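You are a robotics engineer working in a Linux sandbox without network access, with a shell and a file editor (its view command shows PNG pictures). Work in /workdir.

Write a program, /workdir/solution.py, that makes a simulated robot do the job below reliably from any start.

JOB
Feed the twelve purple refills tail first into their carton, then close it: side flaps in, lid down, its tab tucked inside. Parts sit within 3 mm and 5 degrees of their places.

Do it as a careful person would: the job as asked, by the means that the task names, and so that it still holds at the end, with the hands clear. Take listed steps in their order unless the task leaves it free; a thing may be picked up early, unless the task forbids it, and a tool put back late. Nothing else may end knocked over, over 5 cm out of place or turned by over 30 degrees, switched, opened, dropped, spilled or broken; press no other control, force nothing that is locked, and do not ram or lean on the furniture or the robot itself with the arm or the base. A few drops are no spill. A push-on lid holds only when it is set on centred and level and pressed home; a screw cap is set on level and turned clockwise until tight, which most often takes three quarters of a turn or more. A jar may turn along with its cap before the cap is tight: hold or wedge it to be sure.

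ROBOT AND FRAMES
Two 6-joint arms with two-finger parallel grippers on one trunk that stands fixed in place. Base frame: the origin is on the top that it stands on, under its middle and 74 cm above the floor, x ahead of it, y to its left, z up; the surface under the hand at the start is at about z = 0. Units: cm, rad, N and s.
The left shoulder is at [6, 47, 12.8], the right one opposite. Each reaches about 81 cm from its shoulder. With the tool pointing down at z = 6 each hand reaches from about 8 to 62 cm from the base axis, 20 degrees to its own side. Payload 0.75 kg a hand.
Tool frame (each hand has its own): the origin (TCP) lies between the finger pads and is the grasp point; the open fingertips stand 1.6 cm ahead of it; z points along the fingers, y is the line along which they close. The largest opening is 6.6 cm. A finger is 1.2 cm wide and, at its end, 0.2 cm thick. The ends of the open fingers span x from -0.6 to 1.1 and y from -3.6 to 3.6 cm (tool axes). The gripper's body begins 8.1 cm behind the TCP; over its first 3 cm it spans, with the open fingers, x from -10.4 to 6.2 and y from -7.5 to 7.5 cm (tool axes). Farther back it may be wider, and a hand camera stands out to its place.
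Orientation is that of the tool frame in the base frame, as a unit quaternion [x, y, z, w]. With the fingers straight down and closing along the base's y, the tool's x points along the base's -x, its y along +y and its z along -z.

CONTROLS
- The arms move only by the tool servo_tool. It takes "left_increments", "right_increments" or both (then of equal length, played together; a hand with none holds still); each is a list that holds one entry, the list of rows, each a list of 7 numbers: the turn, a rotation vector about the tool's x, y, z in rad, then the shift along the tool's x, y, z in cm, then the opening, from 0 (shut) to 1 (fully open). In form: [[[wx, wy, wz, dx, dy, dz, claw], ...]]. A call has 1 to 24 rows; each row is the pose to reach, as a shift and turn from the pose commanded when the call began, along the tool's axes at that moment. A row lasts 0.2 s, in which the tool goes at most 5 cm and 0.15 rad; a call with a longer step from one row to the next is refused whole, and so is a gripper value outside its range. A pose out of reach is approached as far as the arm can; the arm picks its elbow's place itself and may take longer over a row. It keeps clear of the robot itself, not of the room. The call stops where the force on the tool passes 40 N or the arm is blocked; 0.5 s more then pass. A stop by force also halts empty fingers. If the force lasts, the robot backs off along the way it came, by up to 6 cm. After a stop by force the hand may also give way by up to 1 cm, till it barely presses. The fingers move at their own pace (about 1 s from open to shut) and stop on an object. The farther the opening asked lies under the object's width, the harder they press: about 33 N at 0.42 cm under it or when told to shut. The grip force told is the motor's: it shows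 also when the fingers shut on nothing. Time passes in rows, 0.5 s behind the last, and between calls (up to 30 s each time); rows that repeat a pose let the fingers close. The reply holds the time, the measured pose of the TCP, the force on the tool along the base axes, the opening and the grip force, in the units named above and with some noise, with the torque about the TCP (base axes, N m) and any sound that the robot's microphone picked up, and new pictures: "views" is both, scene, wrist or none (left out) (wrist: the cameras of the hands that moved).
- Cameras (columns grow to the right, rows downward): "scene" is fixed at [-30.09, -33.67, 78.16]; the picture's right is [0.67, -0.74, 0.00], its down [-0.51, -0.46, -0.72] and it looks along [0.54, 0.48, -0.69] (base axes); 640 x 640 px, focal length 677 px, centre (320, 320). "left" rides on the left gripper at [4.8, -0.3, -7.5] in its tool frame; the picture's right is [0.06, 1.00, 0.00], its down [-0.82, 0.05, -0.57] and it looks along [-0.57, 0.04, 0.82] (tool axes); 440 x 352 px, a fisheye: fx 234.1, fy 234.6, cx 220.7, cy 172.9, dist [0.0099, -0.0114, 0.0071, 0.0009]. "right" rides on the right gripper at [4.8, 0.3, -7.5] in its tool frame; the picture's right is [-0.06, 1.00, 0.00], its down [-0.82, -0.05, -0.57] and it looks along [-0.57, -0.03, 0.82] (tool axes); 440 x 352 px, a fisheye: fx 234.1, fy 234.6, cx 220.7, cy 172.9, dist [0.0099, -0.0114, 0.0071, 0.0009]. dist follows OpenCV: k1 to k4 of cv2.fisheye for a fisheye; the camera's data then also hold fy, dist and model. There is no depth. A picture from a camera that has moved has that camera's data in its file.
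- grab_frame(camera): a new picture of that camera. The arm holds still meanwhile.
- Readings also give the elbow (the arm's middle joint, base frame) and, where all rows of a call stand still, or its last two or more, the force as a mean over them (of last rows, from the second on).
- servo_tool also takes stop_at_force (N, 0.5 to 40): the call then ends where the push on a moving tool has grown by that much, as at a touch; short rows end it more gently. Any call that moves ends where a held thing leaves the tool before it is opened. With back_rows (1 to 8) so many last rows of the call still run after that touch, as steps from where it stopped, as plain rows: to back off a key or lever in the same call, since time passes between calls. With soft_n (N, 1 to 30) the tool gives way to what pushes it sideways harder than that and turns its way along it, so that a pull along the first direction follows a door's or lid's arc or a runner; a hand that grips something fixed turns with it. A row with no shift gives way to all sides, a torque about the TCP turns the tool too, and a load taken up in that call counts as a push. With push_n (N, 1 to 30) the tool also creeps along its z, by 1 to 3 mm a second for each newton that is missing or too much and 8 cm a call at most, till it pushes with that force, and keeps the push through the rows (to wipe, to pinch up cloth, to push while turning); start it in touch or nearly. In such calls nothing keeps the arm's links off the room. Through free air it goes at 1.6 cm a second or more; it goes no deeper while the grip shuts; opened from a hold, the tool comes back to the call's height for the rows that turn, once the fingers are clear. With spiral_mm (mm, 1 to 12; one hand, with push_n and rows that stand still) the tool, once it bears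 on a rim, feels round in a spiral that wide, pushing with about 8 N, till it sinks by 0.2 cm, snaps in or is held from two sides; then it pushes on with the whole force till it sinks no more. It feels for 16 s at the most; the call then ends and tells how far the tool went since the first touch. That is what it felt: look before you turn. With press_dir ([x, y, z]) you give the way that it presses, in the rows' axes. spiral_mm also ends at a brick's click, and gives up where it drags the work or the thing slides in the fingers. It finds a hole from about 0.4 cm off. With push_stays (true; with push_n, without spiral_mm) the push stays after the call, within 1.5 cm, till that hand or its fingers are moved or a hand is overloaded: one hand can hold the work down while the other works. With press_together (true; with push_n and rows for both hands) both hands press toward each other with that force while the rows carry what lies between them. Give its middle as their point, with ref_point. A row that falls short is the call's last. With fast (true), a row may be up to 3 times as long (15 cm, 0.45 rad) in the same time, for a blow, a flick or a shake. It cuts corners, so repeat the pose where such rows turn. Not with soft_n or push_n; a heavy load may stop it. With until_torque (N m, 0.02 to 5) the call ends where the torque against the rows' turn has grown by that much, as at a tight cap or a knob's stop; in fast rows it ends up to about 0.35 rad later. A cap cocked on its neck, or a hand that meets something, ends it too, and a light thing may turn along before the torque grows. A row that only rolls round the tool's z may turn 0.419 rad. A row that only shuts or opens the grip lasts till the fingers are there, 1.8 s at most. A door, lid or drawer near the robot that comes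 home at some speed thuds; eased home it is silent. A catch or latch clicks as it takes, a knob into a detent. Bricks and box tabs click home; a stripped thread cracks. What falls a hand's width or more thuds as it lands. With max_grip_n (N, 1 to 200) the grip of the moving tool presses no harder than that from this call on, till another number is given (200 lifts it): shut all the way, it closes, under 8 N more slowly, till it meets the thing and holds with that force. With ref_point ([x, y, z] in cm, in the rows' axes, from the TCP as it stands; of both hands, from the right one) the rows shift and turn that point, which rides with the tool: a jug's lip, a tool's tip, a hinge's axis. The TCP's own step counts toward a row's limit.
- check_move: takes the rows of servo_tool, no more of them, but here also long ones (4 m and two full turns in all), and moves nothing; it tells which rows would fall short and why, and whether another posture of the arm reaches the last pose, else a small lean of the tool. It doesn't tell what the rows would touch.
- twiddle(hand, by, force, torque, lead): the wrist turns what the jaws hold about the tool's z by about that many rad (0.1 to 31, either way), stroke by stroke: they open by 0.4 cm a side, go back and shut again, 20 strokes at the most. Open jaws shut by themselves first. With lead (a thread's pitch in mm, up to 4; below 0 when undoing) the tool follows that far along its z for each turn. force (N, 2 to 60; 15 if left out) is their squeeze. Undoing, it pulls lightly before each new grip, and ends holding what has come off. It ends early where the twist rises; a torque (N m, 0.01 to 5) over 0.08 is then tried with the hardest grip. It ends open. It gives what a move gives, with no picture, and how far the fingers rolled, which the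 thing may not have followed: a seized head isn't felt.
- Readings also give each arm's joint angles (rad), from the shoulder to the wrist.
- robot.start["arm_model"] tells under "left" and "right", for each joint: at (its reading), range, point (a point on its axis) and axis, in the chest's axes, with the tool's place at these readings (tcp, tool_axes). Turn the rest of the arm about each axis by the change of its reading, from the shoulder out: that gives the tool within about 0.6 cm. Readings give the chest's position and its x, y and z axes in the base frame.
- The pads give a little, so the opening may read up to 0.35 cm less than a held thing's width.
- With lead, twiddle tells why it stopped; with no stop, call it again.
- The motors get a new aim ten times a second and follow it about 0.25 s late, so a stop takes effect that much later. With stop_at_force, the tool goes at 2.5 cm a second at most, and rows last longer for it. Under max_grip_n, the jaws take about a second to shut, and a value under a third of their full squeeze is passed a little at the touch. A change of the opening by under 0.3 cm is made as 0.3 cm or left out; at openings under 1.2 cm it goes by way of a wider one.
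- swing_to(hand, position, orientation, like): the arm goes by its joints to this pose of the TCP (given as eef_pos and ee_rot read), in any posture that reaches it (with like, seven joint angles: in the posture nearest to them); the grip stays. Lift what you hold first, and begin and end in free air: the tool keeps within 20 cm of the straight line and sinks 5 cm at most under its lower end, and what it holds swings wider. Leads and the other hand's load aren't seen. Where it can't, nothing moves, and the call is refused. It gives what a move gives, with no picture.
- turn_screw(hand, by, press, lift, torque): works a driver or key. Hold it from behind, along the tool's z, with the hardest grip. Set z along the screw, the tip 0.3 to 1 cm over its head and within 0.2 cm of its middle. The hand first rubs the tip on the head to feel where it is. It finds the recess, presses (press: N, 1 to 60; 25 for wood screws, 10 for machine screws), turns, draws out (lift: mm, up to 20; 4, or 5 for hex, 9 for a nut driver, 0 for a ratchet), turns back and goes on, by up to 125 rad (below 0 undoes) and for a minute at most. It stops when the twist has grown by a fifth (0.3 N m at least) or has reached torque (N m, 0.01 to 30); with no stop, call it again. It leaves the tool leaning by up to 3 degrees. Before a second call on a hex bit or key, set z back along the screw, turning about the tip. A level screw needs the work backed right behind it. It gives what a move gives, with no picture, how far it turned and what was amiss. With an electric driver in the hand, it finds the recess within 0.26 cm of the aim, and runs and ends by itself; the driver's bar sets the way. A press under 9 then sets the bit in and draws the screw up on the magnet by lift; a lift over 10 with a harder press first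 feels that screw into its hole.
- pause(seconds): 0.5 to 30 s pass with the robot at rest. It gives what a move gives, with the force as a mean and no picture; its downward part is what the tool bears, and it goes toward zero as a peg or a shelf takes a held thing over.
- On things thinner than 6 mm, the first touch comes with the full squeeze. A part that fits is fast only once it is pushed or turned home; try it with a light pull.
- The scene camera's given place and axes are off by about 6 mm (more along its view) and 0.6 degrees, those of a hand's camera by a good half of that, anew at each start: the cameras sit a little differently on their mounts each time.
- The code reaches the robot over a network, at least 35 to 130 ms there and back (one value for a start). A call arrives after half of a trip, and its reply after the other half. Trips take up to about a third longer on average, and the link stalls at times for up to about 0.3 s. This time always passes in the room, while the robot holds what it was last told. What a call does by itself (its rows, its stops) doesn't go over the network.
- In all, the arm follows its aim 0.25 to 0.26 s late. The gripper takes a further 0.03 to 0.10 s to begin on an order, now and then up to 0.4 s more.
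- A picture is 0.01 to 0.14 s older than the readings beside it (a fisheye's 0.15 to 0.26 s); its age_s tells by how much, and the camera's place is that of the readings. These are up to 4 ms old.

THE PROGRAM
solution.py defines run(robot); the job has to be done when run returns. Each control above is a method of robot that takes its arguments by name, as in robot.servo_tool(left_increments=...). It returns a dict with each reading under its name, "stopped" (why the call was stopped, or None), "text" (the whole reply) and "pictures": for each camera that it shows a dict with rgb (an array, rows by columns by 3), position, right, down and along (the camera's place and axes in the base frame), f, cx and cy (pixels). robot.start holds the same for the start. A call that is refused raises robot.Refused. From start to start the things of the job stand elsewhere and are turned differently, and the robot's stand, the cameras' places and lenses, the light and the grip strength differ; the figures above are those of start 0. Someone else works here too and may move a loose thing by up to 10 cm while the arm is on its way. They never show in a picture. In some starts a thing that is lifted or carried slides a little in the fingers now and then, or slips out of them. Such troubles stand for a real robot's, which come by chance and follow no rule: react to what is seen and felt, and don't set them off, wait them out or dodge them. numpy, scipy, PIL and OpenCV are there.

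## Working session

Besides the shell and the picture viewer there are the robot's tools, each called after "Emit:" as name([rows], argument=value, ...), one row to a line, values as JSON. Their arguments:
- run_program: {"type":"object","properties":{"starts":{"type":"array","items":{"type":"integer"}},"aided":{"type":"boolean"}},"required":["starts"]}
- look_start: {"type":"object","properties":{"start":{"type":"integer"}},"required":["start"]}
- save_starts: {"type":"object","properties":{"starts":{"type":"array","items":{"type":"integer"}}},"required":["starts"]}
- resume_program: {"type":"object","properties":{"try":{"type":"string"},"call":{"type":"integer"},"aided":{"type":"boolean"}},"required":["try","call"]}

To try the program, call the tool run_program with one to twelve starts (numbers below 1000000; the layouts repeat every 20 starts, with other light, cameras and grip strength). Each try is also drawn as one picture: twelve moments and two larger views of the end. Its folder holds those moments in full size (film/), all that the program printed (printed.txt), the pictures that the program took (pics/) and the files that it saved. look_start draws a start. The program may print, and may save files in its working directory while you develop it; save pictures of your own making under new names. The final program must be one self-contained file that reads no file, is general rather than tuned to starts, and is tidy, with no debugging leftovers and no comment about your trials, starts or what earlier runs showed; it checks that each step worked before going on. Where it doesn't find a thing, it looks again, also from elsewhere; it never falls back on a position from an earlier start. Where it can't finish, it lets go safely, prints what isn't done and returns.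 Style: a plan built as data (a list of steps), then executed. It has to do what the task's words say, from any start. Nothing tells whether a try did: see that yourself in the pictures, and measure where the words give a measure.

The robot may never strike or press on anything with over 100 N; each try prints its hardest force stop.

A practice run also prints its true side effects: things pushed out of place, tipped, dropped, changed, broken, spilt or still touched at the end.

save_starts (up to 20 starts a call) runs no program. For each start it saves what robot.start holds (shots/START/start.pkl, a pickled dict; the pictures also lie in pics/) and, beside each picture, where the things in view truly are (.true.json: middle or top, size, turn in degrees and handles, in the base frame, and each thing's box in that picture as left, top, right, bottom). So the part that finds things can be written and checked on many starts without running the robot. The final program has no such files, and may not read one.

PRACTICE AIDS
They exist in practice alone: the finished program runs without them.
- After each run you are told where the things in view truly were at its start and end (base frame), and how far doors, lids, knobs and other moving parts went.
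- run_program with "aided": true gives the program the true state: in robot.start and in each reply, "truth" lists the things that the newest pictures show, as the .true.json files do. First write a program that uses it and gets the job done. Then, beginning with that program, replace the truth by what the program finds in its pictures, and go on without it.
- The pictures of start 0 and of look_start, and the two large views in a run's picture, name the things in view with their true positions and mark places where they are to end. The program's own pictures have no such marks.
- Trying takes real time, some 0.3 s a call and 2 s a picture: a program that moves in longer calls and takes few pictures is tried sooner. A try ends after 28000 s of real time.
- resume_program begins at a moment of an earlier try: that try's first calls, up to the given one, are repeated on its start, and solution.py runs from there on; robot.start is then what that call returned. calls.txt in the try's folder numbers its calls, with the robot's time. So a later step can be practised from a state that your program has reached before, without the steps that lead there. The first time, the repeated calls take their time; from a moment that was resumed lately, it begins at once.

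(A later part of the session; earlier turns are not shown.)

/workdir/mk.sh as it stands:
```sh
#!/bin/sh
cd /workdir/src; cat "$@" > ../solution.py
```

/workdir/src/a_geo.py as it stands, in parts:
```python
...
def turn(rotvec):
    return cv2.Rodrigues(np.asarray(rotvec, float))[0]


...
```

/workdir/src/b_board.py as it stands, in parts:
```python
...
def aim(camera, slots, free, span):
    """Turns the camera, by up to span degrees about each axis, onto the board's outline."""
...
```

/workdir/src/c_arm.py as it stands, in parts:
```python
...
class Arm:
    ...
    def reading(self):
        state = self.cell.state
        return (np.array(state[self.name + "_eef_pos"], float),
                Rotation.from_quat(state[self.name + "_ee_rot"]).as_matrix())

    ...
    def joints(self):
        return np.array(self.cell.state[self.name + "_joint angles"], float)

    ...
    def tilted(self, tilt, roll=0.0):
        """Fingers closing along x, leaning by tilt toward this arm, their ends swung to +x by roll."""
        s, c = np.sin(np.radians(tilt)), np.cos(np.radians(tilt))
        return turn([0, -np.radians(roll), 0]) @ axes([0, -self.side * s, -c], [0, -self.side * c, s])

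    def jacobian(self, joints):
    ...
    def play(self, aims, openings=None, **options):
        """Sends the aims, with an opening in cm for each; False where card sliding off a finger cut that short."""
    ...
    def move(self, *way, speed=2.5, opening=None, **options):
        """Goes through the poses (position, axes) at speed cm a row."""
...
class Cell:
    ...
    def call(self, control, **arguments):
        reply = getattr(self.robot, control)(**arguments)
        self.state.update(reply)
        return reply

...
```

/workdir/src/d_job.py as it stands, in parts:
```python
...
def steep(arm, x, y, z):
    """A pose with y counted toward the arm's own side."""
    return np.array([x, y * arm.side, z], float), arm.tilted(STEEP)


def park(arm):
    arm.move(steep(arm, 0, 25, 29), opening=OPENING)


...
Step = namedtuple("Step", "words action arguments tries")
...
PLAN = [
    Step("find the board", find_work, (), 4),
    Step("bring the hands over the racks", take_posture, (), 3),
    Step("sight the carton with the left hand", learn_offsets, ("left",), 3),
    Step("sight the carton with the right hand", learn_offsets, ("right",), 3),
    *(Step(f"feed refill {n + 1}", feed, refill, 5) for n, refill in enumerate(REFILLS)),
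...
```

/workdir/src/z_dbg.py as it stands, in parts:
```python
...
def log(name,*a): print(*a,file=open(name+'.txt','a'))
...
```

```bash
cd /workdir; cat src/e76.py; echo -------; cat src/y_fill.py; echo -------; cat src/z_dbg.py; echo ------; cat src/e72.py
```

```text
GRASP=19.35
def pick(arm):
    slot = next((slot for slot in arm.cell.slots if slot[1] * arm.side > 0), None)
    x, y = slot[0], abs(slot[1])
    over, head = steep(arm, x, y + 0.7, 22.3), steep(arm, x, y + 0.7, GRASP)
    arm.move(steep(arm, x, y, 26), over, opening=2.6)
    arm.cell.survey()
    arm.look()
    arm.settle(over, 0.3, 1)
    arm.move(head, speed=1.2)
    arm.settle(head, 0.15, 2)
    arm.look()
    arm.grip(0, 5)
    arm.load = Load(arm, slot)
    p, R = arm.pose()
    arm.load.depth = SLOT_FOOT+LENGTH-(p+R@TIP)[2]
    arm.cell.slots.remove(slot)
    arm.move((p + [0, 0, 6], R), speed=1.2)
def led(arm,pose):
    p,R=arm.as_read(*pose); lead=np.mean(arm.leads[-5:],0)
    return p+lead[:3],turn(lead[3:])@R
Goal=namedtuple('Goal','x y z lean')
def way(load,g):
    arm=load.arm; out=-arm.side
    goal=np.array([g.x+BIAS[arm.name],g.y*out+BIASY[arm.name],g.z]); room=np.clip(g.x+1.85,.1,.8)
    return goal,lambda t,u,back=0:load.pose(goal+[-room*t-back,-.25*out*max(0,u-.3)/.7,4.5*u],g.lean)
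def error(load,g):
    goal,at=way(load,g); return load.where()[0]-goal,np.degrees(turn_of(load.arm.pose()[1]@at(0,0)[1].T))
def stroke(load,g,prev):
    arm=load.arm; goal,at=way(load,g); slack=DEAD_BAND*[-1,1,1,1,-1,-1]
    rows=[]
    if prev is not None:
        was=way(load,prev)[1]; rows=[was(0,0,.35),was(.2,.3,.35),was(.7,.7,.35)]
        a,b=was(1,1,.3)[0],at(1,1)[0]; k=2+int(abs(a-b)[1]/.25)
        rows+=[(a+(b-a)*(i+1)/k,at(1,1)[1]) for i in range(k)]+[at(1,1)]*2
    rows+=[at(t,t) for t in (.8,.6,.4,.2,0,0,0)]
    arm.play([(*led(arm,r),slack) for r in rows])
    p,R=arm.reading(); arm.leads.append(np.r_[arm.aim[0]-p,turn_of(arm.aim[1]@R.T)])
def note(load,g,tag):
    arm=load.arm; arm.locate(); dump('stroke %s'%D.step[12:]); tail,up=load.where(); e,off=error(load,g)
    log('creep',D.step[12:],arm.name[0],tag,way(load,g)[0],e+[0,0,0],off,tail+9*up,'max 0')
    log('ob',D.n,'  held',leans())
def lower(load,n):
    arm=load.arm; out=-arm.side; mouth=load.where()[0]; g=goal_of(n,load); prev=None
    first=not hasattr(arm,'leads'); trial=Goal(-.6,.8,4,0)
    top=way(load,trial if first else g)[1](1,1); end=top[0]+top[1]@load.tail
    for z in (15,11,end[2]):
        arm.move(load.pose([*(end+(mouth-end)*(z-end[2])/12)[:2],z],g.lean*(z<8)*(not first)),speed=1)
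        log('all',D.step[12:],'down',load.where()[0],np.degrees(load.where()[1][:2]))
    if first:
        p,R=arm.reading(); arm.leads=[np.r_[arm.aim[0]-p,turn_of(arm.aim[1]@R.T)]]
        for i in range(3): stroke(load,trial,prev); arm.leads=arm.leads[i==0:]; prev=trial
        arm.locate()
    for i in range(20):
        stroke(load,g,prev); prev=g
        for look in (0,1):
            e,off=error(load,g)
            bad=max(abs(e[1])/.06,abs(e[2])/.15,abs(off).max()/.4,abs(e[0])/.06)
            good=bad<1+.1*i
            if look or not (good or i==0): break
            note(load,g,'go%d'%i)
        log('all',D.step[12:],arm.name[0],i,e,off)
        if good: break
def _lg(arm, tight):
    load=arm.load; arm.load = None; before=arm.pose()
    arm.grip(0.4,5)
    p, R = arm.pose(); log('all','   opened',p-before[0],np.degrees(turn_of(R@before[1].T)),arm.width(),'tip',p+R@TIP,'depth %.2f'%load.depth)
    arm.cell.picture(arm.name); log('ob',D.n,'  open',leans())
    arm.move((p + [0, 0, 1.6], R), speed=.4); log('all','   lifted',arm.pose()[0]-p)
    arm.move(steep(arm, -.3, 0, 24),speed=1)
    arm.move(steep(arm, -.3, 0, 26.5),opening=5.3)
    keep(arm,arm.locate() or arm.camera(),'fill'); log('ob',D.n,D.step[12:],leans(),parts()[-12:])
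    arm.move(steep(arm, 0, 12, 27))
_let_go=_lg
def feed(cell, attempt, hand, n):
    arm = cell.arms[hand]; other,=[a for a in cell.arms.values() if a is not arm]
    if abs(other.pose()[0][1]) < 22: park(other)
    if arm.load is None: pick(arm)
    enter(arm.load, np.clip(XS[n]-.8,-1.75,-.3), -0.8 * arm.side)
    lower(arm.load, n)
    let_go(arm, False)
BIAS={'left':-.02,'right':.07}; BIASY={'left':.06,'right':-.06}
XS=[1.42,1.25,.97,.80,.38,.20,-.26,-.44,-.92,-1.10,-1.62,-1.78]
def goal_of(n,load):
    top=18-load.depth   # from the tail to the fingertip
    return Goal(XS[n],1.26,*((20.1-top,2.0) if n<2 else (18.95-top,-.1) if n<10 else (19.9-top,0)))
PLAN[4:16]=[Step(f"feed refill {n + 1}", feed, (('left','right')[n%2], n), 3) for n in range(12)]
def put_back(arm): pass
def rods():
    T=[(*(np.array(t['centre'])-D.O),t['tilt']) for t in D.truth if t['name']=='purple ink refill']
    return sorted([r for r in T if abs(r[1])<4],key=lambda r:-r[0])
def leans():
    S=rods()
    return ' | '.join(' '.join('%.1f%s'%(r[0],'' if r[3]==90 else '/%d'%abs(90-r[3])) for r in S if r[1]*s>0) for s in (-1,1))
D.trace=False
def carry_out(cell,step,_c=carry_out):
    if step.words in('look','feed refill 11','clear the hands'): state_of(cell,PLAN.index(step)+D.first)
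    return _c(cell,step)
fill_only()
-------

# ---- fill study hooks
import json
_let_go=let_go
def dump(tag):
    if D.truth: log('truth',json.dumps(dict(tag=tag,n=D.n,O=D.O.tolist(),truth=D.truth)))
def let_go(arm,*a,**k):
    arm.cell.picture(arm.name); p,R=arm.pose(); tail,up=arm.load.where() if arm.load else (p*0,p*0)
    log('release',D.step,arm.name[0],tail,np.degrees(up[:2])); dump('held '+D.step)
    _let_go(arm,*a,**k); dump(D.step)
def close_up(cell,attempt):
    arm=cell.arms['left']
    for y,z in ((-1,27),(0.5,24.5)):
        arm.move(steep(arm,-0.5,y,z+1.5),opening=5.3); arm.move(steep(arm,-0.5,y,z),speed=1); cell.call('pause',seconds=1)
        keep(arm,arm.look(),'fill'); dump('end')
    arm.move(steep(arm,0,0,27),steep(arm,0,12,27))
def fill_only():
    PLAN[16:]=[Step('look',close_up,(),1)]
def fill_and_close():
    PLAN.insert(16,Step('look',close_up,(),1))
-------

# ---- development hooks
import pickle,sys,zlib,base64
np.set_printoptions(precision=2,suppress=True,linewidth=170)
class D: n=0; truth=None; O=None; cell=None; step=''; S=None; first=0; last=99; keep=False; trace=True
def log(name,*a): print(*a,file=open(name+'.txt','a'))
_call=Cell.call
def call(self,control,**a):
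    r=_call(self,control,**a); D.n+=1; D.cell=self
    if D.O is None and self.robot.start.get('truth'):
        for t in self.robot.start['truth']:
            if t['name'].endswith('lid'): D.O=np.array([18.8,t['pivot'][1],0])
    if r.get('truth') and control=='grab_frame': D.truth=r['truth']
    if r.get('stopped') and not ('tuck' in D.step and 'held thing' in r['stopped']): print(f'[{D.n}] STOP',D.step,r['stopped'][:70])
    extra=[l for l in r.get('text','').split('\n') if not l.startswith(('clock','left_','right_','chest','left joints','right joints'))]
    if extra and control!='grab_frame': log('extra',D.n,D.step,extra)
    return r
Cell.call=call
def keep(arm,cam,tag):
    pickle.dump(dict(rgb=cam.rgb,p=cam.p,R=cam.R,f=cam.f,c=cam.c,k=cam.k,arm=arm.name,pose=arm.pose(),mount=(arm.mount.p,arm.mount.R),truth=D.truth,O=D.O,slots=list(arm.cell.slots)),open(f'{D.n:04d}_{arm.name[0]}_{tag}.pkl','wb'))
_locate=Arm.locate
def locate(self):
    p0,R0=self.pose(); cam=_locate(self); p,R=self.pose()
    log('locate',f'[{D.n}] {self.name[0]} {D.step}','LOST' if cam is None else '',p,'jump',p-p0,np.degrees(turn_of(R@R0.T)).round(1))
    return cam
Arm.locate=locate
_above=view_from_above
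def view_from_above(arm):
    cam=_above(arm); keep(arm,cam,'top'); log('close',D.n,'TOP %.1f'%lid_angle(cam),flap_shows(cam,1),flap_shows(cam,-1),parts()); return cam
def tips(a):
    p,R=a.pose(); c=R[:,1]*np.sign(R[0,1]); w=a.width()
    return 'F%s B%s w%.2f %.0fN'%((p+R@TIP-c*w/2)[[0,2]]-[0,RIM],(p+R@TIP+c*w/2)[[0,2]]-[0,RIM],w,a.cell.state[a.name+'_gripper_force']) if w>.3 else 'T%s'%((p+R@TIP)-[0,0,RIM])
def parts():
    if not D.truth: return ''
    d={t['name'][18:]:t for t in D.truth if 'now' in t}
    return ' '.join('%s %g'%(k[:3],v['now']) for k,v in sorted(d.items()))+(' %s'%(np.array(d['lid']['pivot'])-D.O).round(1)[:2] if 'lid' in d else '')
def inside():
    if not D.truth: return ''
    T=[(*(t['centre']-D.O),t['tilt']) for t in D.truth if 'refill' in t['name'] and 'carton' not in t['name'] and abs(t['centre'][1]-D.O[1])<4 and 'board' not in t['name']]
    return ' '.join('(%.1f %.1f|%g%s)'%(t[0],t[1],t[3],' HIGH%.1f'%t[2] if t[2]>10.7 else '') for t in sorted(T,key=lambda t:(t[1]>0,-t[0])))
_glide=Arm.glide
def glide(self,*a,**k):
    ok=_glide(self,*a,**k)
    if D.trace and D.O is not None: self.cell.picture('scene')
    log('close',D.n,self.name[0],sys._getframe(1).f_code.co_name,tips(self),parts()); return ok
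Arm.glide=glide
_grip=Arm.grip
def grip(self,*a,**k):
    ok=_grip(self,*a,**k)
    if 'tuck' in D.step and sys._getframe(1).f_code.co_name=='sink_tab':
        if D.trace and D.O is not None: self.cell.picture('scene')
        log('close',D.n,self.name[0],'loosen',tips(self),parts())
    return ok
Arm.grip=grip
_settle=Arm.settle
def settle(self,*a,**k):
    _settle(self,*a,**k)
    if 'tuck' in D.step and sys._getframe(1).f_code.co_name in('hold_lid','pinch_tab') and self.pose()[0][2]<23.5:
        if D.trace and D.O is not None: self.cell.picture('scene')
        log('close',D.n,self.name[0],'settled',tips(self),parts(),'est %.1f'%lid_under(self.cell.arms['right']))
Arm.settle=settle
_swing_of=swing_of
def swing_of(*a):
    r=_swing_of(*a); log('log',D.n,'swing',r if r is None else round(np.degrees(r),1)); return r
def held(load,tag):
    if not D.truth: return
    tail,up=load.where(); mid=tail+9*up
    T=[(np.array(t['centre'])-D.O,t['tilt']) for t in D.truth if t['name']=='purple ink refill']
    c,tilt=min(T,key=lambda t:np.linalg.norm(t[0]-mid))
    log('held',D.n,D.step,load.arm.name[0],tag,c-mid,tilt,'w %.2f %.0fN'%(load.arm.width(),load.arm.cell.state[load.arm.name+'_gripper_force']))
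_inspect=Load.inspect
def inspect(self,view):
    held(self,'mouth'); return _inspect(self,view)
Load.inspect=inspect
_creep=Arm.creep
def creep(self,*a):
    if self.load: held(self.load,'low')
    return _creep(self,*a)
Arm.creep=creep
def state_of(cell,number):
    cam=lambda c:{k:v for k,v in c.__dict__.items() if k!='rgb'}
    d=dict(cell=dict({k:v for k,v in cell.__dict__.items() if k not in('robot','state','arms')},view=cam(cell.view)),O=D.O,n=D.n,number=number,arms={h:dict({k:v for k,v in a.__dict__.items() if k not in('cell','mount','offsets','given','brightest')},
        mount=cam(a.mount),offsets=(a.offsets.seen,a.offsets.firmness,a.offsets.pull)) for h,a in cell.arms.items()})
    print('STATE',D.n,repr(base64.b85encode(zlib.compress(pickle.dumps(d)))),file=open(f'state_{number}_{D.n}.txt','w'))
def restore(robot,S):
    S=pickle.loads(zlib.decompress(base64.b85decode(S)))
    def cam(d): m=Camera.__new__(Camera); m.__dict__.update(d); m.rgb=np.zeros((352,440,3),np.uint8); return m
    cell=Cell.__new__(Cell); cell.robot=robot; cell.state=dict(robot.start); cell.__dict__.update(S['cell']); cell.view=cam(cell.view); cell.arms={}
    if 'left_eef_pos' not in robot.start: cell.state.update(robot.pause(seconds=.5))
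    D.n=S['n']; D.O=S['O']; D.first=S['number']
    for h,s in S['arms'].items():
        a=Arm.__new__(Arm); a.cell=cell; s=dict(s); a.mount=cam(s.pop('mount')); a.offsets=o=Offsets(); o.seen,o.firmness,o.pull=s.pop('offsets'); a.__dict__.update(s); cell.arms[h]=a
        firm=block_diag(*o.firmness); inv=np.linalg.inv(np.eye(len(firm))+firm@o.kernel(o.seen,o.seen)); o.weights,o.gain=inv@np.concatenate(o.pull),inv@firm
    return cell
_carry=carry_out
def carry_out(cell,step):
    number=PLAN.index(step)+D.first; D.step=step.words
    if number in (4,16,19): state_of(cell,number)
    ok=_carry(cell,step)
    if 4<=number: log('log',D.n,step.words,inside())
    return ok
_run=run
def run(robot):
    global Cell
    if D.S:
        cell=restore(robot,D.S); Cell=lambda robot:cell; del PLAN[:D.first]
    _run(robot); print(parts())
_enter=enter
def enter(load,x,y):
    _move=Arm.move; zs=[]
    def move(self,*a,**k): _move(self,*a,**k); zs.append(round(load.where()[0][2],1))
    Arm.move=move
    try: _enter(load,x,y)
    finally: Arm.move=_move; log('carry',D.step,load.arm.name[0],*zs)
------
GRASP=19.35
def pick(arm):
    slot = next((slot for slot in arm.cell.slots if slot[1] * arm.side > 0), None)
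    x, y = slot[0], abs(slot[1])
    over, head = steep(arm, x, y + 0.85, 22.3), steep(arm, x, y + 0.85, GRASP)
    arm.move(steep(arm, x, y, 26), over, opening=2.6)
    arm.cell.survey()
    arm.look()
    arm.settle(over, 0.3, 1)
    arm.move(head, speed=1.2)
    arm.settle(head, 0.15, 2)
    arm.look()
    arm.grip(0, 5)
    arm.load = Load(arm, slot)
    p, R = arm.pose()
    arm.cell.slots.remove(slot)
    arm.move((p + [0, 0, 6], R), speed=1.2)
def led(arm,pose,d):
    p,R=arm.as_read(*pose); lead=np.mean(arm.leads[d][-5:],0)
    return p+lead[:3],turn(lead[3:])@R
Goal=namedtuple('Goal','x y z d')      # d: the way that it leans and is brought
def way(load,g):
    arm=load.arm; out=-arm.side
    goal=np.array([g.x+BIAS[arm.name],g.y*out+BIASY[arm.name],g.z]); room=np.clip(g.d*g.x+1.88,.2,.9); less=np.clip((.9-room)*1.5,0,1.3)
    return goal,lambda t,u:load.pose(goal+[-g.d*room*t,-.25*out*max(0,u-.3)/.7,4.5*u],g.d*(LEAN-less*t))
def error(load,g):
    goal,at=way(load,g); return load.where()[0]-goal,np.degrees(turn_of(load.arm.pose()[1]@at(0,0)[1].T))
def stroke(load,g,prev):
    arm=load.arm; goal,at=way(load,g); slack=DEAD_BAND*[-g.d,1,1,1,-1,-1]
    rows=[]
    if prev is not None:
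        was=way(load,prev)[1]; rows=[was(.7,0),was(1.3,.1),was(1.3,.5)]
        a,b=was(1.2,1)[0],at(1,1)[0]; k=2+int(abs(a-b)[1]/.25)
        rows+=[(a+(b-a)*(i+1)/k,at(1,1)[1]) for i in range(k)]+[at(1,1)]*2
    rows+=[at(t,t) for t in (.8,.6,.4,.2,0,0,0)]
    arm.play([(*led(arm,r,g.d),slack) for r in rows])
    p,R=arm.reading(); arm.leads[g.d].append(np.r_[arm.aim[0]-p,turn_of(arm.aim[1]@R.T)])
def note(load,g,tag):
    arm=load.arm; arm.locate(); dump('stroke %s'%D.step[12:]); tail,up=load.where(); e,off=error(load,g)
    log('creep',D.step[12:],arm.name[0],tag,way(load,g)[0],e+[0,0,0],off,tail+9*up,'max 0')
def lower(load,n):
    arm=load.arm; out=-arm.side; mouth=load.where()[0]; g=goal_of(n); prev=None
    if not hasattr(arm,'leads'): arm.leads={}
    first=g.d not in arm.leads; trial=Goal(.3,.8,4.5,g.d) if g.d<0 else Goal(-1.4,.8,7,g.d)
    arm.move(load.pose([*mouth[:2],17]),way(load,trial if first else g)[1](1,1),speed=1)
    if first:
        p,R=arm.reading(); arm.leads[g.d]=[np.r_[arm.aim[0]-p,turn_of(arm.aim[1]@R.T)]]
        for i in range(3): stroke(load,trial,prev); arm.leads[g.d]=arm.leads[g.d][i==0:]; prev=trial
        arm.locate()
    for i in range(20):
        stroke(load,g,prev); prev=g
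        for look in (0,1):
            e,off=error(load,g)
            bad=max(abs(e[1])/.05,abs(e[2])/.3,abs(off).max()/.5,abs(e[0])/.04)
            good=bad<1+.1*i
            if look or not (good or i==0): break
            note(load,g,'go%d'%i)
        log('all',D.step[12:],arm.name[0],i,e,off)
        if good: break
def _lg(arm, tight):
    arm.load = None; before=arm.pose()
    arm.grip(0.6)
    p, R = arm.pose(); log('all','   opened',p-before[0],np.degrees(turn_of(R@before[1].T)))
    arm.move((p + [0, 0, 2.0], R), speed=1)
    arm.move(steep(arm, -.3, 0, 26.5),opening=5.3)
    keep(arm,arm.locate() or arm.camera(),'fill')
    arm.move(steep(arm, 0, 12, 27))
_let_go=_lg
def feed(cell, attempt, hand, n):
    arm = cell.arms[hand]; other,=[a for a in cell.arms.values() if a is not arm]
    if abs(other.pose()[0][1]) < 22: park(other)
    if arm.load is None: pick(arm)
    enter(arm.load, np.clip(XS[n]+.6,.2,1.4) if n<10 else -1.5, -0.7 * arm.side)
    lower(arm.load, n)
    let_go(arm, False)
BIAS={'left':-.02,'right':.07}; BIASY={'left':.06,'right':-.06}
XS=[-1.02,-.92,-.38,-.28,.28,.38,.92,1.02,1.55,1.65,-1.55,-1.65]; LEAN=2.0
HANDS=['left','right']*5+['right','left']
def goal_of(n): return Goal(XS[n],1.28,3.3,-1 if n<10 else 1)
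PLAN[4:16]=[Step(f"feed refill {n + 1}", feed, (HANDS[n], n), 3) for n in range(12)]
def put_back(arm): pass
def rods():
    T=[(*(np.array(t['centre'])-D.O),t['tilt']) for t in D.truth if t['name']=='purple ink refill']
    return sorted([r for r in T if abs(r[1])<4],key=lambda r:-r[0])
def leans():
    S=rods()
    return ' '.join(''.join('.' if r[3]==90 else 'abcdefghijklmnopqrstuvwxyz'[r[3]-91] if r[3]>90 else str(90-r[3]) for r in S if r[1]*s>0) for s in (-1,1))+' %.2f'%np.mean([r[0] for r in S] or [9])
def see(arm,tag):
    arm.locate(); dump(tag); log('ob',D.n,tag,leans(),parts()[-12:],tips(arm))
def throw(cell,attempt):
    arm=cell.arms['left']; at=lambda x,y,z:(np.array([x,y,z],float),arm.tilted(FLAT))
    park(cell.arms['right'])
    stand_by(arm); arm.look(); arm.move(at(0,7,20.5)); arm.locate(); arm.move(at(0,5,19.5),at(0,1.8,18.4),speed=1); arm.locate(); arm.settle(at(0,1.8,18.4),.2)
    see(arm,'astride')
    for i in range(4):
        arm.move(at(-1.6,1.8,18.4),speed=.2); see(arm,'drawn')
        arm.move(at(1.65+.1*i,1.8,18.4),speed=4.9); see(arm,'thrown')
        arm.move(at(0,1.8,18.4),speed=.2); see(arm,'back')
        if np.mean([r[0] for r in rods()])>.2: break
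    arm.move(at(0,7,20.5),speed=1); stand_by(arm); arm.move(steep(arm,0,10,28))
D.trace=False
def carry_out(cell,step,_c=carry_out):
    if step.words in('throw','look','clear the hands'): state_of(cell,PLAN.index(step)+D.first)
    ok=_c(cell,step)
    if step.words[:4] in('fold','brin','tuck'): cell.picture('scene'); dump('closing '+step.words)
    return ok
fill_and_close()
PLAN.insert(14,Step('throw',throw,(),1))
```

```bash
cd /workdir; cat fc.py; echo ------; cat tv.py; echo -----; cat t52.py; echo ----; cat src/e67.py
```

```text
import sys,json,numpy as np
def pack(j):
    O=np.array(j['O']); R=[]
    for t in j['truth']:
        if t['name']=='purple ink refill' and abs(t['centre'][1]-O[1])<4 and t['centre'][2]<25:
            yaw=(t['yaw']+90)%180-90
            R.append((*(np.array(t['centre'])-O),t['tilt'],yaw,t['yaw']))
    return sorted(R,key=lambda r:-r[0])
def top(j):
    O=np.array(j['O']); s=''
    for t in j['truth']:
        if t['name'].endswith('lid'): s+='t%+.0f%+.0f '%tuple(10*(np.array(t['pivot'])-O-[2.05,0,0])[:2])
    return s
def f(r):
    return '%.1f%s%.0f%s%d%+d%s'%(r[0],'LR'[int(r[1]>0)],abs(r[1])*10-10,'/' if r[3]!=90 else '|',abs(90-r[3]),r[4],'^%.1f'%(r[2]-10.5) if r[2]>10.7 else '')
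def fmt(j): return top(j)+' '.join(f(r) for r in pack(j))
def errs(j):
    R=pack(j); out=[]
    for s in (-1,1):
        row=[r for r in R if r[1]*s>0]
        if len(row)!=6: return 'n/a'
        out.append([(r[0]-(1.63-.652*k),abs(r[1])-1.33,r[4],abs(90-r[3])) for k,r in enumerate(row)])
    E=[out[(k+i)%2][k] for k in range(6) for i in range(2)]
    return 'dx '+' '.join('%+3.0f'%(100*e[0]) for e in E)+' | dy '+' '.join('%.0f'%(-10*e[1]) for e in E)+' | tw '+' '.join('%d'%e[2] for e in E)+' | lean '+''.join('%d'%e[3] for e in E)+' | worst %.2f %.1f'%(max(np.hypot(e[0],e[1]) for e in E),max(np.hypot(e[2]*(e[3]>0),e[3]) for e in E))
if __name__=='__main__':
    mode=sys.argv[1]
    for d in sys.argv[2:]:
        J=[json.loads(l) for l in open(d+'/truth.txt')]
        if mode=='steps':
            print(d[5:])
            for j in J:
                if j['tag'].startswith('feed'): print(' ',j['tag'][12:],fmt(j))
        elif mode=='early':
            print(d[5:])
            for j in J[:24]:
                if 'trial' not in j['tag'] and 'held' not in j['tag']: print(' ',j['tag'].replace('feed refill ',''),fmt(j))
        elif mode=='err':
            K=[j for j in J if j['tag']=='end']; print(d[5:],top(K[-1]),errs(K[-1])) if K else print(d,'no end')
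        else:
            for j in J:
                if j['tag'].split()[0] in mode.split(','): print(' ',j['n'],j['tag'],fmt(j))
------
exec(open('lib.py').read())
ims=[]
for f in sys.argv[1:]:
    d=load(f); c=d['cam']; im=ortho(c,[0,0,19.5],[0,-1,0],[-1,0,0],(-3,3),(-2.8,2.8),.0125).astype(float)
    im=(255*np.clip(im/np.percentile(im,97),0,1)**.7).astype(np.uint8)
    for x in range(-2,3): r=int((2.8-x)/.0125); cv2.line(im,(0,r),(12,r),(255,255,0),1)
    ims.append(label(im,f[5:-4]))
grid(ims,min(4,len(ims)))
-----
exec(open('/workdir/ik.py').read().split("if __name__")[0])
for y0 in (-5,0,5):
  for tilt in (40,34,28,22,16):
    out=[]
    for (x,y,z) in ((-4,23.2,19.3),(4,23.2,19.3),(-4,23.2,41),(-4,14,41),(4,14,41),(-1,7,41),(-1.8,-.3,41),(0,-.6,39),(0,-.6,20.3)):
        R=tilted(1,tilt); p=np.array([x,y+y0,z]); q=np.array(POSTURE)*1.
        for t in np.linspace(0,1,8): q,e=ik('left',np.array([0,10,28])*(1-t)+t*p,tilted(1,40+(tilt-40)*t),q)
        m=MODEL['left']['range']; slack=np.minimum(q-m[:,0],m[:,1]-q); slack[2]=9
        out.append('%s j%d %.2f w%.2f'%('ok' if e<1e-3 else 'NO',slack.argmin(),slack.min(),q[5]))
    print(y0,tilt,' | '.join(out))
----
GRASP=19.35; SIDE=1.14
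def pick(arm):
    slot = next((slot for slot in arm.cell.slots if slot[1] * arm.side > 0), None)
    x, y = slot[0], abs(slot[1])
    over, head = steep(arm, x, y + 0.85, 22.3), steep(arm, x, y + 0.85, GRASP)
    arm.move(steep(arm, x, y, 26), over, opening=2.6)
    arm.cell.survey()
    arm.look()
    arm.settle(over, 0.3, 1)
    arm.move(head, speed=1.2)
    arm.settle(head, 0.15, 2)
    arm.look()
    arm.grip(0, 5)
    arm.load = Load(arm, slot)
    p, R = arm.pose()
    arm.load.depth = SLOT_FOOT+LENGTH-(p+R@TIP)[2]
    arm.cell.slots.remove(slot)
    arm.move((p + [0, 0, 6], R), speed=1.2)
def led(arm,pose):
    p,R=arm.as_read(*pose); lead=np.mean(arm.leads[-5:],0)
    return p+lead[:3],turn(lead[3:])@R
Goal=namedtuple('Goal','x y z lean twist push go')
def way(load,g):
    arm=load.arm; out=-arm.side
    goal=np.array([g.x+BIAS[arm.name],g.y*out,g.z]); room=np.clip(g.x+1.92,-.1,.9); less=np.clip((.9-room)*1.5,0,1.3)
    def at(t,u,short=0):
        tail=goal+[-room*t-short*(1-t),-.3*out*t,4.5*u]; p,R=load.pose([0,0,0],g.lean-less*t); Z=turn([0,0,np.radians(g.twist)*out])
        return tail+Z@p,Z@R
    return goal,at,room
def error(load,g):
    goal,at,_=way(load,g); return load.where()[0]-goal,np.degrees(turn_of(load.arm.pose()[1]@at(0,0)[1].T))
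def stroke(load,g,prev,short):
    arm=load.arm; goal,at,room=way(load,g); slack=DEAD_BAND*[-1,1,1,1,-1,-1]
    rows=[]
    if prev is not None:
        was=way(load,prev)[1]; rows=([was(1,0),was(1.2,0),was(1,.5)] if room>.8 else [was(0,.5,.1),was(0,1,.1),was(1.2,1)])
        a,b=rows[-1][0],at(1,1)[0]; k=2+int(abs(a-b)[1]/.25)
        rows+=[(a+(b-a)*(i+1)/k,at(1,1)[1]) for i in range(k)]+[at(1,1)]*2
    rows+=[at(t,t,short) for t in (.8,.6,.4,.2,0,0,0)]
    arm.play([(*led(arm,r),slack) for r in rows])
    p,R=arm.reading(); arm.leads.append(np.r_[arm.aim[0]-p,turn_of(arm.aim[1]@R.T)])
def lower(load,n):
    arm=load.arm; out=-arm.side; mouth=load.where()[0][0]; G=goals(n); prev=None
    first=not hasattr(arm,'leads'); trial=Goal(-.6,.5,5.5,2.,0,0,0); g=trial if first else G[0]
    arm.move(load.pose([mouth,.6*out*np.sign(g.y),17],.5),way(load,g)[1](1,1),speed=1)
    if first:
        p,R=arm.reading(); arm.leads=[np.r_[arm.aim[0]-p,turn_of(arm.aim[1]@R.T)]]
        for i in range(4): stroke(load,trial,prev,0); arm.leads=arm.leads[i==0:]; prev=trial
        arm.locate()
    for g in G:
        reached=-9; ends=[]
        for i in range(20):
            short=0 if not g.push else .11 if reached>-.03 else .09-.004*i+.06*(i==0)
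            stroke(load,g,prev,short); prev=g
            for look in (0,1):
                ends[i:]=[arm.reading()]; e,off=error(load,g)
                reached=max(true_tail(load,r)[0] for r in ends)-way(load,g)[0][0]
                bad=max(abs(e[1])/(.05 if g.y>1.05 else .07),abs(e[2])/.3,abs(off).max()/.35,(-e[0]/.13 if g.push else abs(e[0])/.1 if n<11 else abs(e[0])/.04)) if g.go else 0
                good=bad<1+.06*i and (reached>-.03 or not g.push)
                if look or not (good or i==0): break
                arm.locate(); dump('stroke %s'%D.step[12:]); tail,up=load.where(); e,off=error(load,g)
                log('creep',D.step[12:],arm.name[0],('go' if g.go else 'push')+str(i),way(load,g)[0],e+[0,0,0],off,tail+9*up,'max %.2f'%(max(true_tail(load,r)[0] for r in ends)-way(load,g)[0][0]))
            log('all',D.step[12:],arm.name[0],i,e+[short,0,0],off)
            if good: break
def true_tail(load,reading):
    arm=load.arm; cell=arm.cell; p,R=reading; offset=arm.offsets.mean(Offsets.key(p,R,cell.age))
    return cell.axes.T@(p+offset[:3]-cell.origin+turn(offset[3:])@R@load.tail)
def _lg(arm, tight):
    arm.load = None
    arm.grip(0.6)
    p, R = arm.pose()
    arm.move((p + [-.1, 0, 2.0], R), speed=1)
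    arm.move(steep(arm, -.3, 0, 26.5),opening=5.3)
    keep(arm,arm.locate() or arm.camera(),'fill')
    arm.move(steep(arm, 0, 12, 27))
_let_go=_lg
def feed(cell, attempt, hand, n):
    arm = cell.arms[hand]; other,=[a for a in cell.arms.values() if a is not arm]
    if abs(other.pose()[0][1]) < 22: park(other)
    if arm.load is None: pick(arm)
    enter(arm.load, max(-1.85,min(-.2,XS[n]-.7)), -0.6 * arm.side)
    lower(arm.load, n)
    let_go(arm, False)
BIAS={'left':-.02,'right':.07}
XS=[1.50,1.22,.81]+[.56-.65*((n-2)//2)+.24*(1-n%2) for n in range(3,12)]
SHORT=[.5,.5,.5,.35,0,.35,0,.35,0,.2,0,0]
def goals(n):
    G=[]; y=1.02 if n%2 else 1.1; slope=.042
    if n in (1,3): G.append(Goal(XS[n-1]-.41+4*slope,-.6,5.5,1.5,0,True,False))
    if n and n%2==0: G.append(Goal(XS[n-1]-.41+2.2*slope,y,3.7,1.5,0,True,n>2))
    if SHORT[n] or n==11: G.append(Goal(XS[n]-SHORT[n],y,[4.4,4.1,4.1][n] if n<3 else 3.7,2.9 if n<3 else 1.5+2*SHORT[n],0,False,True))
    return G
PLAN[4:16]=[Step(f"feed refill {n + 1}", feed, (("left","right","right","left")[n%4], n), 3) for n in range(12)]
def put_back(arm): pass
fill_only()
```

```bash
cd /workdir; ls runs | tail -5; d=$(ls -d runs/106*1021*); cat $d/all.txt | cut -c1-150 | head -120; grep -m1 -o '"name": "purple ink refill"[^}]*}' $d/truth.txt | head -1; cat ik.py | head -40
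```

```text
103_start1021
104_start1021
105_start1021
106_start1021
106_start1384
1 down [-0.93 -0.55 14.97] [-0.17 -0.04]
1 down [-1.15 -0.48 10.98] [-0.03 -0.07]
1 down [-1.46 -0.32  8.58] [ 0.   -0.04]
1 l 0 [-0.09 -0.07 -0.1 ] [-0.04  0.28 -0.13]
1 l 1 [-0.1  -0.01 -0.08] [-0.11  0.26  0.06]
1 l 2 [-0.06 -0.    0.05] [-0.11  0.34  0.02]
   opened [ 0.08  0.01 -0.09] [ 0.07 -0.28 -0.07] 0.31 tip [ 2.11 -1.6  20.04] depth 1.24
   lifted [0.05 0.01 1.15]
2 down [-0.59  0.49 15.02] [-0.45 -0.07]
2 down [-1.41  0.48 10.98] [0.29 0.04]
2 down [-1.24  0.38  8.57] [-0.41  0.02]
2 r 0 [-0.13 -0.03  0.04] [-0.09  0.15  0.05]
2 r 1 [ 0.27 -0.08 -0.02] [ 0.01 -0.46  0.09]
2 r 2 [-0.08 -0.03 -0.03] [ 0.01  0.11 -0.05]
2 r 3 [-0.09  0.05 -0.  ] [-0.06  0.19 -0.03]
2 r 4 [-0.03  0.03 -0.04] [-0.09  0.09 -0.06]
   opened [ 0.05  0.   -0.19] [ 0.15  0.11 -0.28] 0.34 tip [ 1.95  1.63 19.86] depth 1.45
   lifted [-0.02 -0.06  1.31]
3 down [-0.33 -0.76 15.03] [0.24 0.23]
3 down [ 0.27 -0.77 11.01] [-0.34  0.15]
3 down [ 0.06 -0.76  6.89] [0.05 0.05]
3 l 0 [0.04 0.   0.07] [ 0.04 -0.18 -0.01]
   opened [-0.04 -0.01 -0.09] [-0.01  0.25 -0.26] 0.31 tip [ 0.86 -1.47 18.93] depth 1.31
   lifted [0.18 0.11 1.12]
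4 down [-0.25  0.74 14.91] [-0.08  0.25]
4 down [-0.3   0.88 11.12] [ 0.02 -0.19]
4 down [0.06 0.88 6.92] [-0.17 -0.3 ]
4 r 0 [ 0.08 -0.02 -0.1 ] [-0.01 -0.24  0.07]
4 r 1 [-0.04  0.07  0.09] [ 0.17 -0.07  0.03]
4 r 2 [-0.08  0.02  0.03] [ 0.08  0.06 -0.06]
4 r 3 [-0.1  -0.05  0.05] [-0.1   0.23 -0.1 ]
4 r 4 [ 0.19 -0.11 -0.14] [-0.1  -0.26 -0.08]
4 r 5 [-0.1   0.02  0.01] [0.15 0.29 0.02]
4 r 6 [ 0.04 -0.04  0.03] [ 0.01 -0.22  0.01]
   opened [ 0.05  0.01 -0.15] [-0.18  0.18 -0.02] 0.34 tip [ 0.87  1.49 18.82] depth 1.38
   lifted [ 0.   -0.02  1.32]
5 down [-0.41 -0.66 14.96] [-0.14  0.18]
5 down [-0.55 -0.77 11.06] [0.14 0.27]
5 down [-0.51 -0.85  6.78] [-0.27  0.03]
5 l 0 [ 0.18  0.2  -0.09] [ 0.35 -0.26 -0.13]
5 l 1 [-0.01  0.    0.08] [-0.06  0.07  0.09]
   opened [ 0.08  0.04 -0.07] [ 0.17 -0.38 -0.12] 0.31 tip [ 0.43 -1.62 18.96] depth 1.28
   lifted [0.04 0.06 1.23]
6 down [-0.82  0.76 15.05] [ 0.2  -0.17]
6 down [-0.59  0.79 10.95] [0.26 0.1 ]
6 down [-0.57  0.86  6.68] [-0.2  -0.31]
6 r 0 [-0.01 -0.02  0.03] [0.07 0.   0.11]
   opened [ 0.15  0.02 -0.09] [-0.03 -0.46 -0.07] 0.31 tip [ 0.4   1.61 18.89] depth 1.26
   lifted [ 0.03 -0.09  1.2 ]
7 down [-1.25 -0.73 15.02] [ 0.24 -0.17]
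7 down [-1.07 -0.96 11.  ] [-0.23  0.41]
7 down [-1.09 -0.82  6.7 ] [-0.25 -0.03]
7 l 0 [-0.03 -0.04  0.02] [-0.06  0.14 -0.23]
   opened [ 0.22  0.02 -0.04] [ 0.1  -0.63  0.3 ] 0.5 tip [-0.06 -1.39 18.93] depth 1.11
   lifted [-0.04  0.04  1.14]
8 down [-1.3   0.66 14.99] [-0.06  0.37]
8 down [-1.45  0.72 11.  ] [0.07 0.07]
8 down [-1.29  0.97  6.95] [-0.05 -0.41]
8 r 0 [ 0.01 -0.02 -0.09] [-0.14 -0.1   0.19]
   opened [ 0.07 -0.03 -0.08] [ 0.11 -0.19 -0.14] 0.34 tip [-0.34  1.42 18.78] depth 1.33
   lifted [-0.02 -0.1   1.29]
9 down [-2.   -0.88 15.  ] [0.05 0.41]
9 down [-1.74 -0.62 11.06] [-0.11 -0.28]
9 down [-1.61 -0.81  7.03] [-0.3   0.17]
9 l 0 [ 0.06  0.11 -0.01] [ 0.18 -0.33 -0.21]
9 l 1 [-0.09  0.    0.05] [-0.07  0.18  0.03]
9 l 2 [ 0.02 -0.08  0.03] [-0.08 -0.02 -0.07]
9 l 3 [ 0.05 -0.08 -0.  ] [-0.08 -0.04 -0.06]
9 l 4 [-0.06 -0.03 -0.04] [-0.08 -0.06 -0.05]
   opened [ 0.04 -0.01 -0.06] [ 0.08 -0.01  0.17] 0.34 tip [-1.   -1.31 18.85] depth 1.50
   lifted [0.05 0.11 1.23]
"name": "purple ink refill", "centre": [14.8, 14.0, 10.3], "size": [18.0, 2.7, 0.4], "yaw": 177.0, "tilt": 90, "foot_top_z": [1.3, 19.3]}
exec(open('/workdir/lib.py').read())
S0=pickle.load(open('/workdir/shots/0/start.pkl','rb'))
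MODEL={h:{k:np.array(v) for k,v in S0['arm_model'][h].items()} for h in('left','right')}
CH=np.array(S0['chest position']); O=np.array([18.8,.5,0])
def fk(h,q):
    m=MODEL[h]; R,t,lines=np.eye(3),np.zeros(3),[]
    for ax,pt,an in zip(m['axis'],m['point'],q-m['at']):
        lines.append((R@ax,R@pt+t)); s=turn(ax*an); t,R=t+R@(pt-s@pt),R@s
    tcp=R@m['tcp']+t; J=np.array([np.r_[np.cross(a,tcp-o),a] for a,o in lines]).T
    return tcp+CH-O,R@m['tool_axes'].T,J,[o+CH-O for a,o in lines]
def ik(h,p,R,q0):
    q=np.array(q0,float)
    for i in range(200):
        pp,RR,J,_=fk(h,q); e=np.r_[(p-pp)/30,turn_of(R@RR.T)]; J=J*np.r_[[1/30]*3,1,1,1][:,None]
        if np.linalg.norm(e)<1e-5: break
        d=J.T@np.linalg.solve(J@J.T+1e-4*np.eye(6),e); q+=d*min(1,.2/abs(d).max())
    return q,np.linalg.norm(e)
def tilted(side,tilt,roll=0,yaw=0):
    s,c=np.sin(np.radians(tilt)),np.cos(np.radians(tilt))
    return turn([0,0,np.radians(yaw)*side])@turn([0,-np.radians(roll),0])@axes([0,-side*s,-c],[0,-side*c,s])
if __name__=='__main__':
    q=np.array(S0['right_joint angles']); p,R,_,_=fk('right',q); print(p+O,S0['right_eef_pos'],Rotation.from_matrix(R).as_quat(),S0['right_ee_rot'])
    for tilt,roll,yaw in [(40,0,0),(55,0,0),(72,0,0),(72,20,0),(72,35,0),(40,-20,0),(40,-40,0),(40,20,0),(40,40,0),(30,40,0),(30,60,0),(40,0,30),(40,0,60),(40,0,90),(55,0,90),(65,0,90),(65,0,70),(65,0,50),(90,0,70),(40,0,-30),(60,0,-30),(80,0,-30)]:
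        R=tilted(-1,tilt,roll,yaw); p=np.array([0,-1,20.3])-R@TIP; q=np.array(POSTURE)
        for t in np.linspace(.1,1,10): q,e=ik('right',p,tilted(-1,40+(tilt-40)*t,roll*t,yaw*t),q)
        print(tilt,roll,yaw,q,round(e,4),'wrist',fk('right',q)[3][5],'z',R[:,2])
```

```bash
cd /workdir; for d in runs/106*; do python3 fc.py steps $d | head -11; grep opened $d/all.txt | cut -c1-100; grep go $d/creep.txt | awk '{k=$1; l[k]=$0} END{for(i=1;i<=12;i++) print l[i]}' | cut -c1-140; done; cat $d/extra.txt | head -5 | cut -c1-300
```

```text
106_start1021
  1 t-0-1 1.6L3/3-1
  2 t-0+1 1.8L2/1-5 1.6R3/2-1
  3 t-0-1 1.8L3/1-5 1.6R2/2-1 1.0L3|0-1
  4 t-0+1 1.9L2|0-10 1.7R3|0+2 1.4L2|0-1 0.9R2|0+0
  5 t-0-1 1.9L3|0-8 1.7R2|0-8 1.4L3|0-3 0.9R1|0+2 0.4L3|0+38
  6 t-0+0 1.9L2|0-7 1.7R3|0+1 1.4L2|0-3 1.1R2/1+0 0.8L2/2-2 0.1R3|0+0
  7 t-0+0 1.9L3|0-6 1.7R2|0+1 1.4L3|0-2 1.1R1/1+1 0.8L3/2-1 0.1R2|0-4 -0.2L3|0+2
  8 t-0+0 1.9L3|0-6 1.7R3|0+1 1.4L3|0-2 1.1R2/1+2 0.8L2/1-3 0.5R3/2+0 0.0L3|0-1 -0.3R1|0-1
  9 t+0-1 0.7L2/8-7 0.4R1/8+2 0.1L3/8-3 -0.2R1/7+1 -0.5L3/7-1 -0.7R2/6+0 -1.0L3/6-1 -1.2R1/5-6 -1.6L3/4+0
   opened [ 0.08  0.01 -0.09] [ 0.07 -0.28 -0.07] 0.31 tip [ 2.11 -1.6  20.04] depth 1.24
   opened [ 0.05  0.   -0.19] [ 0.15  0.11 -0.28] 0.34 tip [ 1.95  1.63 19.86] depth 1.45
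   opened [-0.04 -0.01 -0.09] [-0.01  0.25 -0.26] 0.31 tip [ 0.86 -1.47 18.93] depth 1.31
   opened [ 0.05  0.01 -0.15] [-0.18  0.18 -0.02] 0.34 tip [ 0.87  1.49 18.82] depth 1.38
   opened [ 0.08  0.04 -0.07] [ 0.17 -0.38 -0.12] 0.31 tip [ 0.43 -1.62 18.96] depth 1.28
   opened [ 0.15  0.02 -0.09] [-0.03 -0.46 -0.07] 0.31 tip [ 0.4   1.61 18.89] depth 1.26
   opened [ 0.22  0.02 -0.04] [ 0.1  -0.63  0.3 ] 0.5 tip [-0.06 -1.39 18.93] depth 1.11
   opened [ 0.07 -0.03 -0.08] [ 0.11 -0.19 -0.14] 0.34 tip [-0.34  1.42 18.78] depth 1.33
   opened [ 0.04 -0.01 -0.06] [ 0.08 -0.01  0.17] 0.34 tip [-1.   -1.31 18.85] depth 1.50
1 l go2 [ 1.4  -1.2   3.34] [-0.06 -0.    0.05] [-0.11  0.34  0.02] [ 1.71 -1.19 12.38] max 0
2 r go4 [1.32 1.2  3.55] [-0.03  0.03 -0.04] [-0.09  0.09 -0.06] [ 1.62  1.24 12.51] max 0
3 l go0 [ 0.95 -1.2   2.26] [0.04 0.   0.07] [ 0.04 -0.18 -0.01] [ 0.95 -1.21 11.33] max 0
4 r go6 [0.87 1.2  2.33] [ 0.04 -0.04  0.03] [ 0.01 -0.22  0.01] [ 0.86  1.16 11.36] max 0
5 l go1 [ 0.36 -1.2   2.23] [-0.01  0.    0.08] [-0.06  0.07  0.09] [ 0.35 -1.19 11.31] max 0
6 r go0 [0.27 1.2  2.21] [-0.01 -0.02  0.03] [0.07 0.   0.11] [ 0.25  1.17 11.24] max 0
7 l go0 [-0.28 -1.2   2.06] [-0.03 -0.04  0.02] [-0.06  0.14 -0.23] [-0.31 -1.23 11.08] max 0
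8 r go0 [-0.37  1.2   2.28] [ 0.01 -0.02 -0.09] [-0.14 -0.1   0.19] [-0.39  1.2  11.19] max 0
9 l go4 [-0.94 -1.2   2.45] [-0.06 -0.03 -0.04] [-0.08 -0.06 -0.05] [-1.02 -1.22 11.4 ] max 0



106_start1384
  1 t-0-1 1.8L3/2+0
  2 t-0+1 1.8L2/1-1 1.5R3/2+0
  3 t-0-1 1.6L3|0-1 1.3R2|0-2 1.0L3|0-1
  4 t-0+1 1.9L2/1-1 1.6R3/1+1 1.3L2/1+0 0.8R3|0-2
  5 t-0+0 1.9L2/1-1 1.6R3/1+1 1.4L2/2+0 1.1R2/2-1 0.4L1/1+1
  6 t-0+0 1.9L2/1-2 1.7R3/1+2 1.4L2/1+0 1.1R2/1+0 0.8L1/1+1 0.2R2|0+0
  7 t-0+0 1.9L2/1-2 1.7R3/1+2 1.4L3/1+0 1.1R2/1+1 0.8L1/1+1 0.3R2|0-1 -0.2L3|0-4
  8 t-0+0 1.9L2/1-2 1.7R3/1+2 1.4L2/1+0 1.1R3/1+1 0.8L1/1+1 0.4R2/1+0 0.1L2/1+0 -0.4R1|0+0
  9 t+0+0 2.0L3/1-2 1.7R2/1+0 1.5L3/2+0 1.2R2/2+1 0.9L2/2+0 0.6R2/2+1 0.4L3/3+2 -0.4R1|0-1 -0.9L3|0-1
  10 t-0+0 1.9L3|0-2 1.7R3|0+0 1.4L3/1-1 1.1R2/1+2 0.8L1/1-1 0.5R2/1+1 0.2L3/2+0 0.0R1/2+0 -0.7L3|0-2 -1.0R2|0-1
   opened [-0.05 -0.03  0.01] [-0.15  0.21  0.1 ] 0.36 tip [ 1.96 -1.56 19.99] depth 1.52
   opened [ 0.02 -0.02 -0.19] [-0.26  0.05  0.12] 0.43 tip [ 1.93  1.5  19.78] depth 0.80
   opened [-0.05  0.05 -0.15] [ 0.25  0.05 -0.1 ] 0.32 tip [ 0.9  -1.5  18.83] depth 1.37
   opened [ 0.04 -0.04 -0.09] [-0.1  -0.05 -0.1 ] 0.5 tip [ 0.89  1.38 19.02] depth 1.11
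   opened [-0.03  0.05 -0.18] [ 0.33  0.13 -0.13] 0.34 tip [ 0.32 -1.43 18.73] depth 1.46
   opened [ 0.04 -0.03 -0.09] [-0.18 -0.18  0.03] 0.5 tip [ 0.28  1.28 18.91] depth 1.14
   opened [ 0.03  0.04 -0.2 ] [ 0.1  -0.16 -0.19] 0.34 tip [-0.22 -1.42 18.72] depth 1.47
   opened [ 0.01 -0.03 -0.06] [-0.07 -0.08 -0.02] 0.32 tip [-0.33  1.34 18.96] depth 1.16
   opened [ 0.23  0.1  -0.04] [0.1  0.02 0.25] 0.5 tip [-0.78 -1.31 18.85] depth 1.06
   opened [ 0.14 -0.04 -0.09] [-0.14 -0.39 -0.31] 0.34 tip [-0.78  1.44 18.7 ] depth 1.36
   opened [ 0.01  0.02 -0.09] [ 0.18 -0.03 -0.07] 0.49 tip [-1.58 -1.46 19.81] depth 1.00
1 l go3 [ 1.4  -1.2   3.62] [ 0.01  0.05 -0.11] [-0.07  0.12 -0.15] [ 1.74 -1.14 12.5 ] max 0
2 r go1 [1.32 1.2  2.9 ] [-0.03  0.02 -0.12] [-0.04  0.09 -0.32] [ 1.61  1.22 11.77] max 0
3 l go0 [ 0.95 -1.2   2.32] [ 0.01 -0.02  0.04] [0.09 0.07 0.09] [ 0.96 -1.24 11.35] max 0
4 r go1 [0.87 1.2  2.06] [0.03 0.06 0.16] [ 0.04 -0.07  0.24] [ 0.87  1.26 11.23] max 0
5 l go2 [ 0.36 -1.2   2.41] [ 0.02  0.05 -0.04] [0.06 0.   0.34] [ 0.36 -1.16 11.38] max 0
6 r go0 [0.27 1.2  2.09] [0.05 0.04 0.05] [ 0.14 -0.16  0.11] [ 0.28  1.22 11.14] max 0
7 l go0 [-0.28 -1.2   2.42] [ 0.02 -0.02 -0.03] [-0.    0.14  0.04] [-0.25 -1.22 11.39] max 0
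8 r go1 [-0.37  1.2   2.11] [0.05 0.02 0.07] [-0.05  0.05  0.13] [-0.33  1.22 11.19] max 0
9 l go1 [-0.94 -1.2   2.01] [-0.02 -0.03 -0.06] [-0.1  -0.07 -0.12] [-0.99 -1.22 10.95] max 0
10 r go3 [-1.03  1.2   2.31] [ 0.05 -0.05 -0.16] [ 0.02  0.25 -0.05] [-0.96  1.15 11.15] max 0
11 l go0 [-1.64 -1.2   2.9 ] [0.05 0.01 0.  ] [-0.14  0.03 -0.17] [-1.59 -1.16 11.91] max 0
cat: runs/106_start1384/extra.txt: No such file or directory
```

```bash
cd /workdir; cat > src/e77.py <<'EOF'
def probe(cell,attempt,hand):
    arm=cell.arms[hand]; T=np.array([0,0,0.])
    base=steep(arm,-.5,-.6,25); base=(base[0],arm.tilted(32)); off=base[1].T@np.array([0,0,-18.])
    def st():
        p,R=arm.reading(); return np.r_[p+R@off,p[[0,2]]],arm.joints()[[0,1,3,4,5,6]]
    def rep(tag,a):
        b=st(); log('all',hand[0],tag,((b[0]-a[0])*100).round().astype(int),((b[1]-a[1])*1000).round(1)); return b
    for frac in (0,.5,1,1.3):
      for k in range(2):
        arm.move((base[0]+[-1,0,4.5],base[1])); arm.move(base,speed=1); a=st()
        J=arm.jacobian(arm.joints()); d=J@(-frac*arm.slack); log('all','slack',np.sign(arm.slack).astype(int))
        arm.aim=(arm.aim[0]+d[:3],turn(d[3:])@arm.aim[1]); arm.slack=arm.slack*(1-frac)
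        for i in range(4):
            arm.play([(*arm.aim,arm.slack)]*(5 if i<2 else 1)); a=rep('hold %.1f'%frac,a)
        cell.call('pause',seconds=2); a=rep('pause',a)
    park(arm)
PLAN[2:]=[Step('probe',probe,('left',),1)]
EOF
./mk.sh a_geo.py b_board.py c_arm.py d_job.py z_dbg.py e77.py
```

```text
(no output)
```

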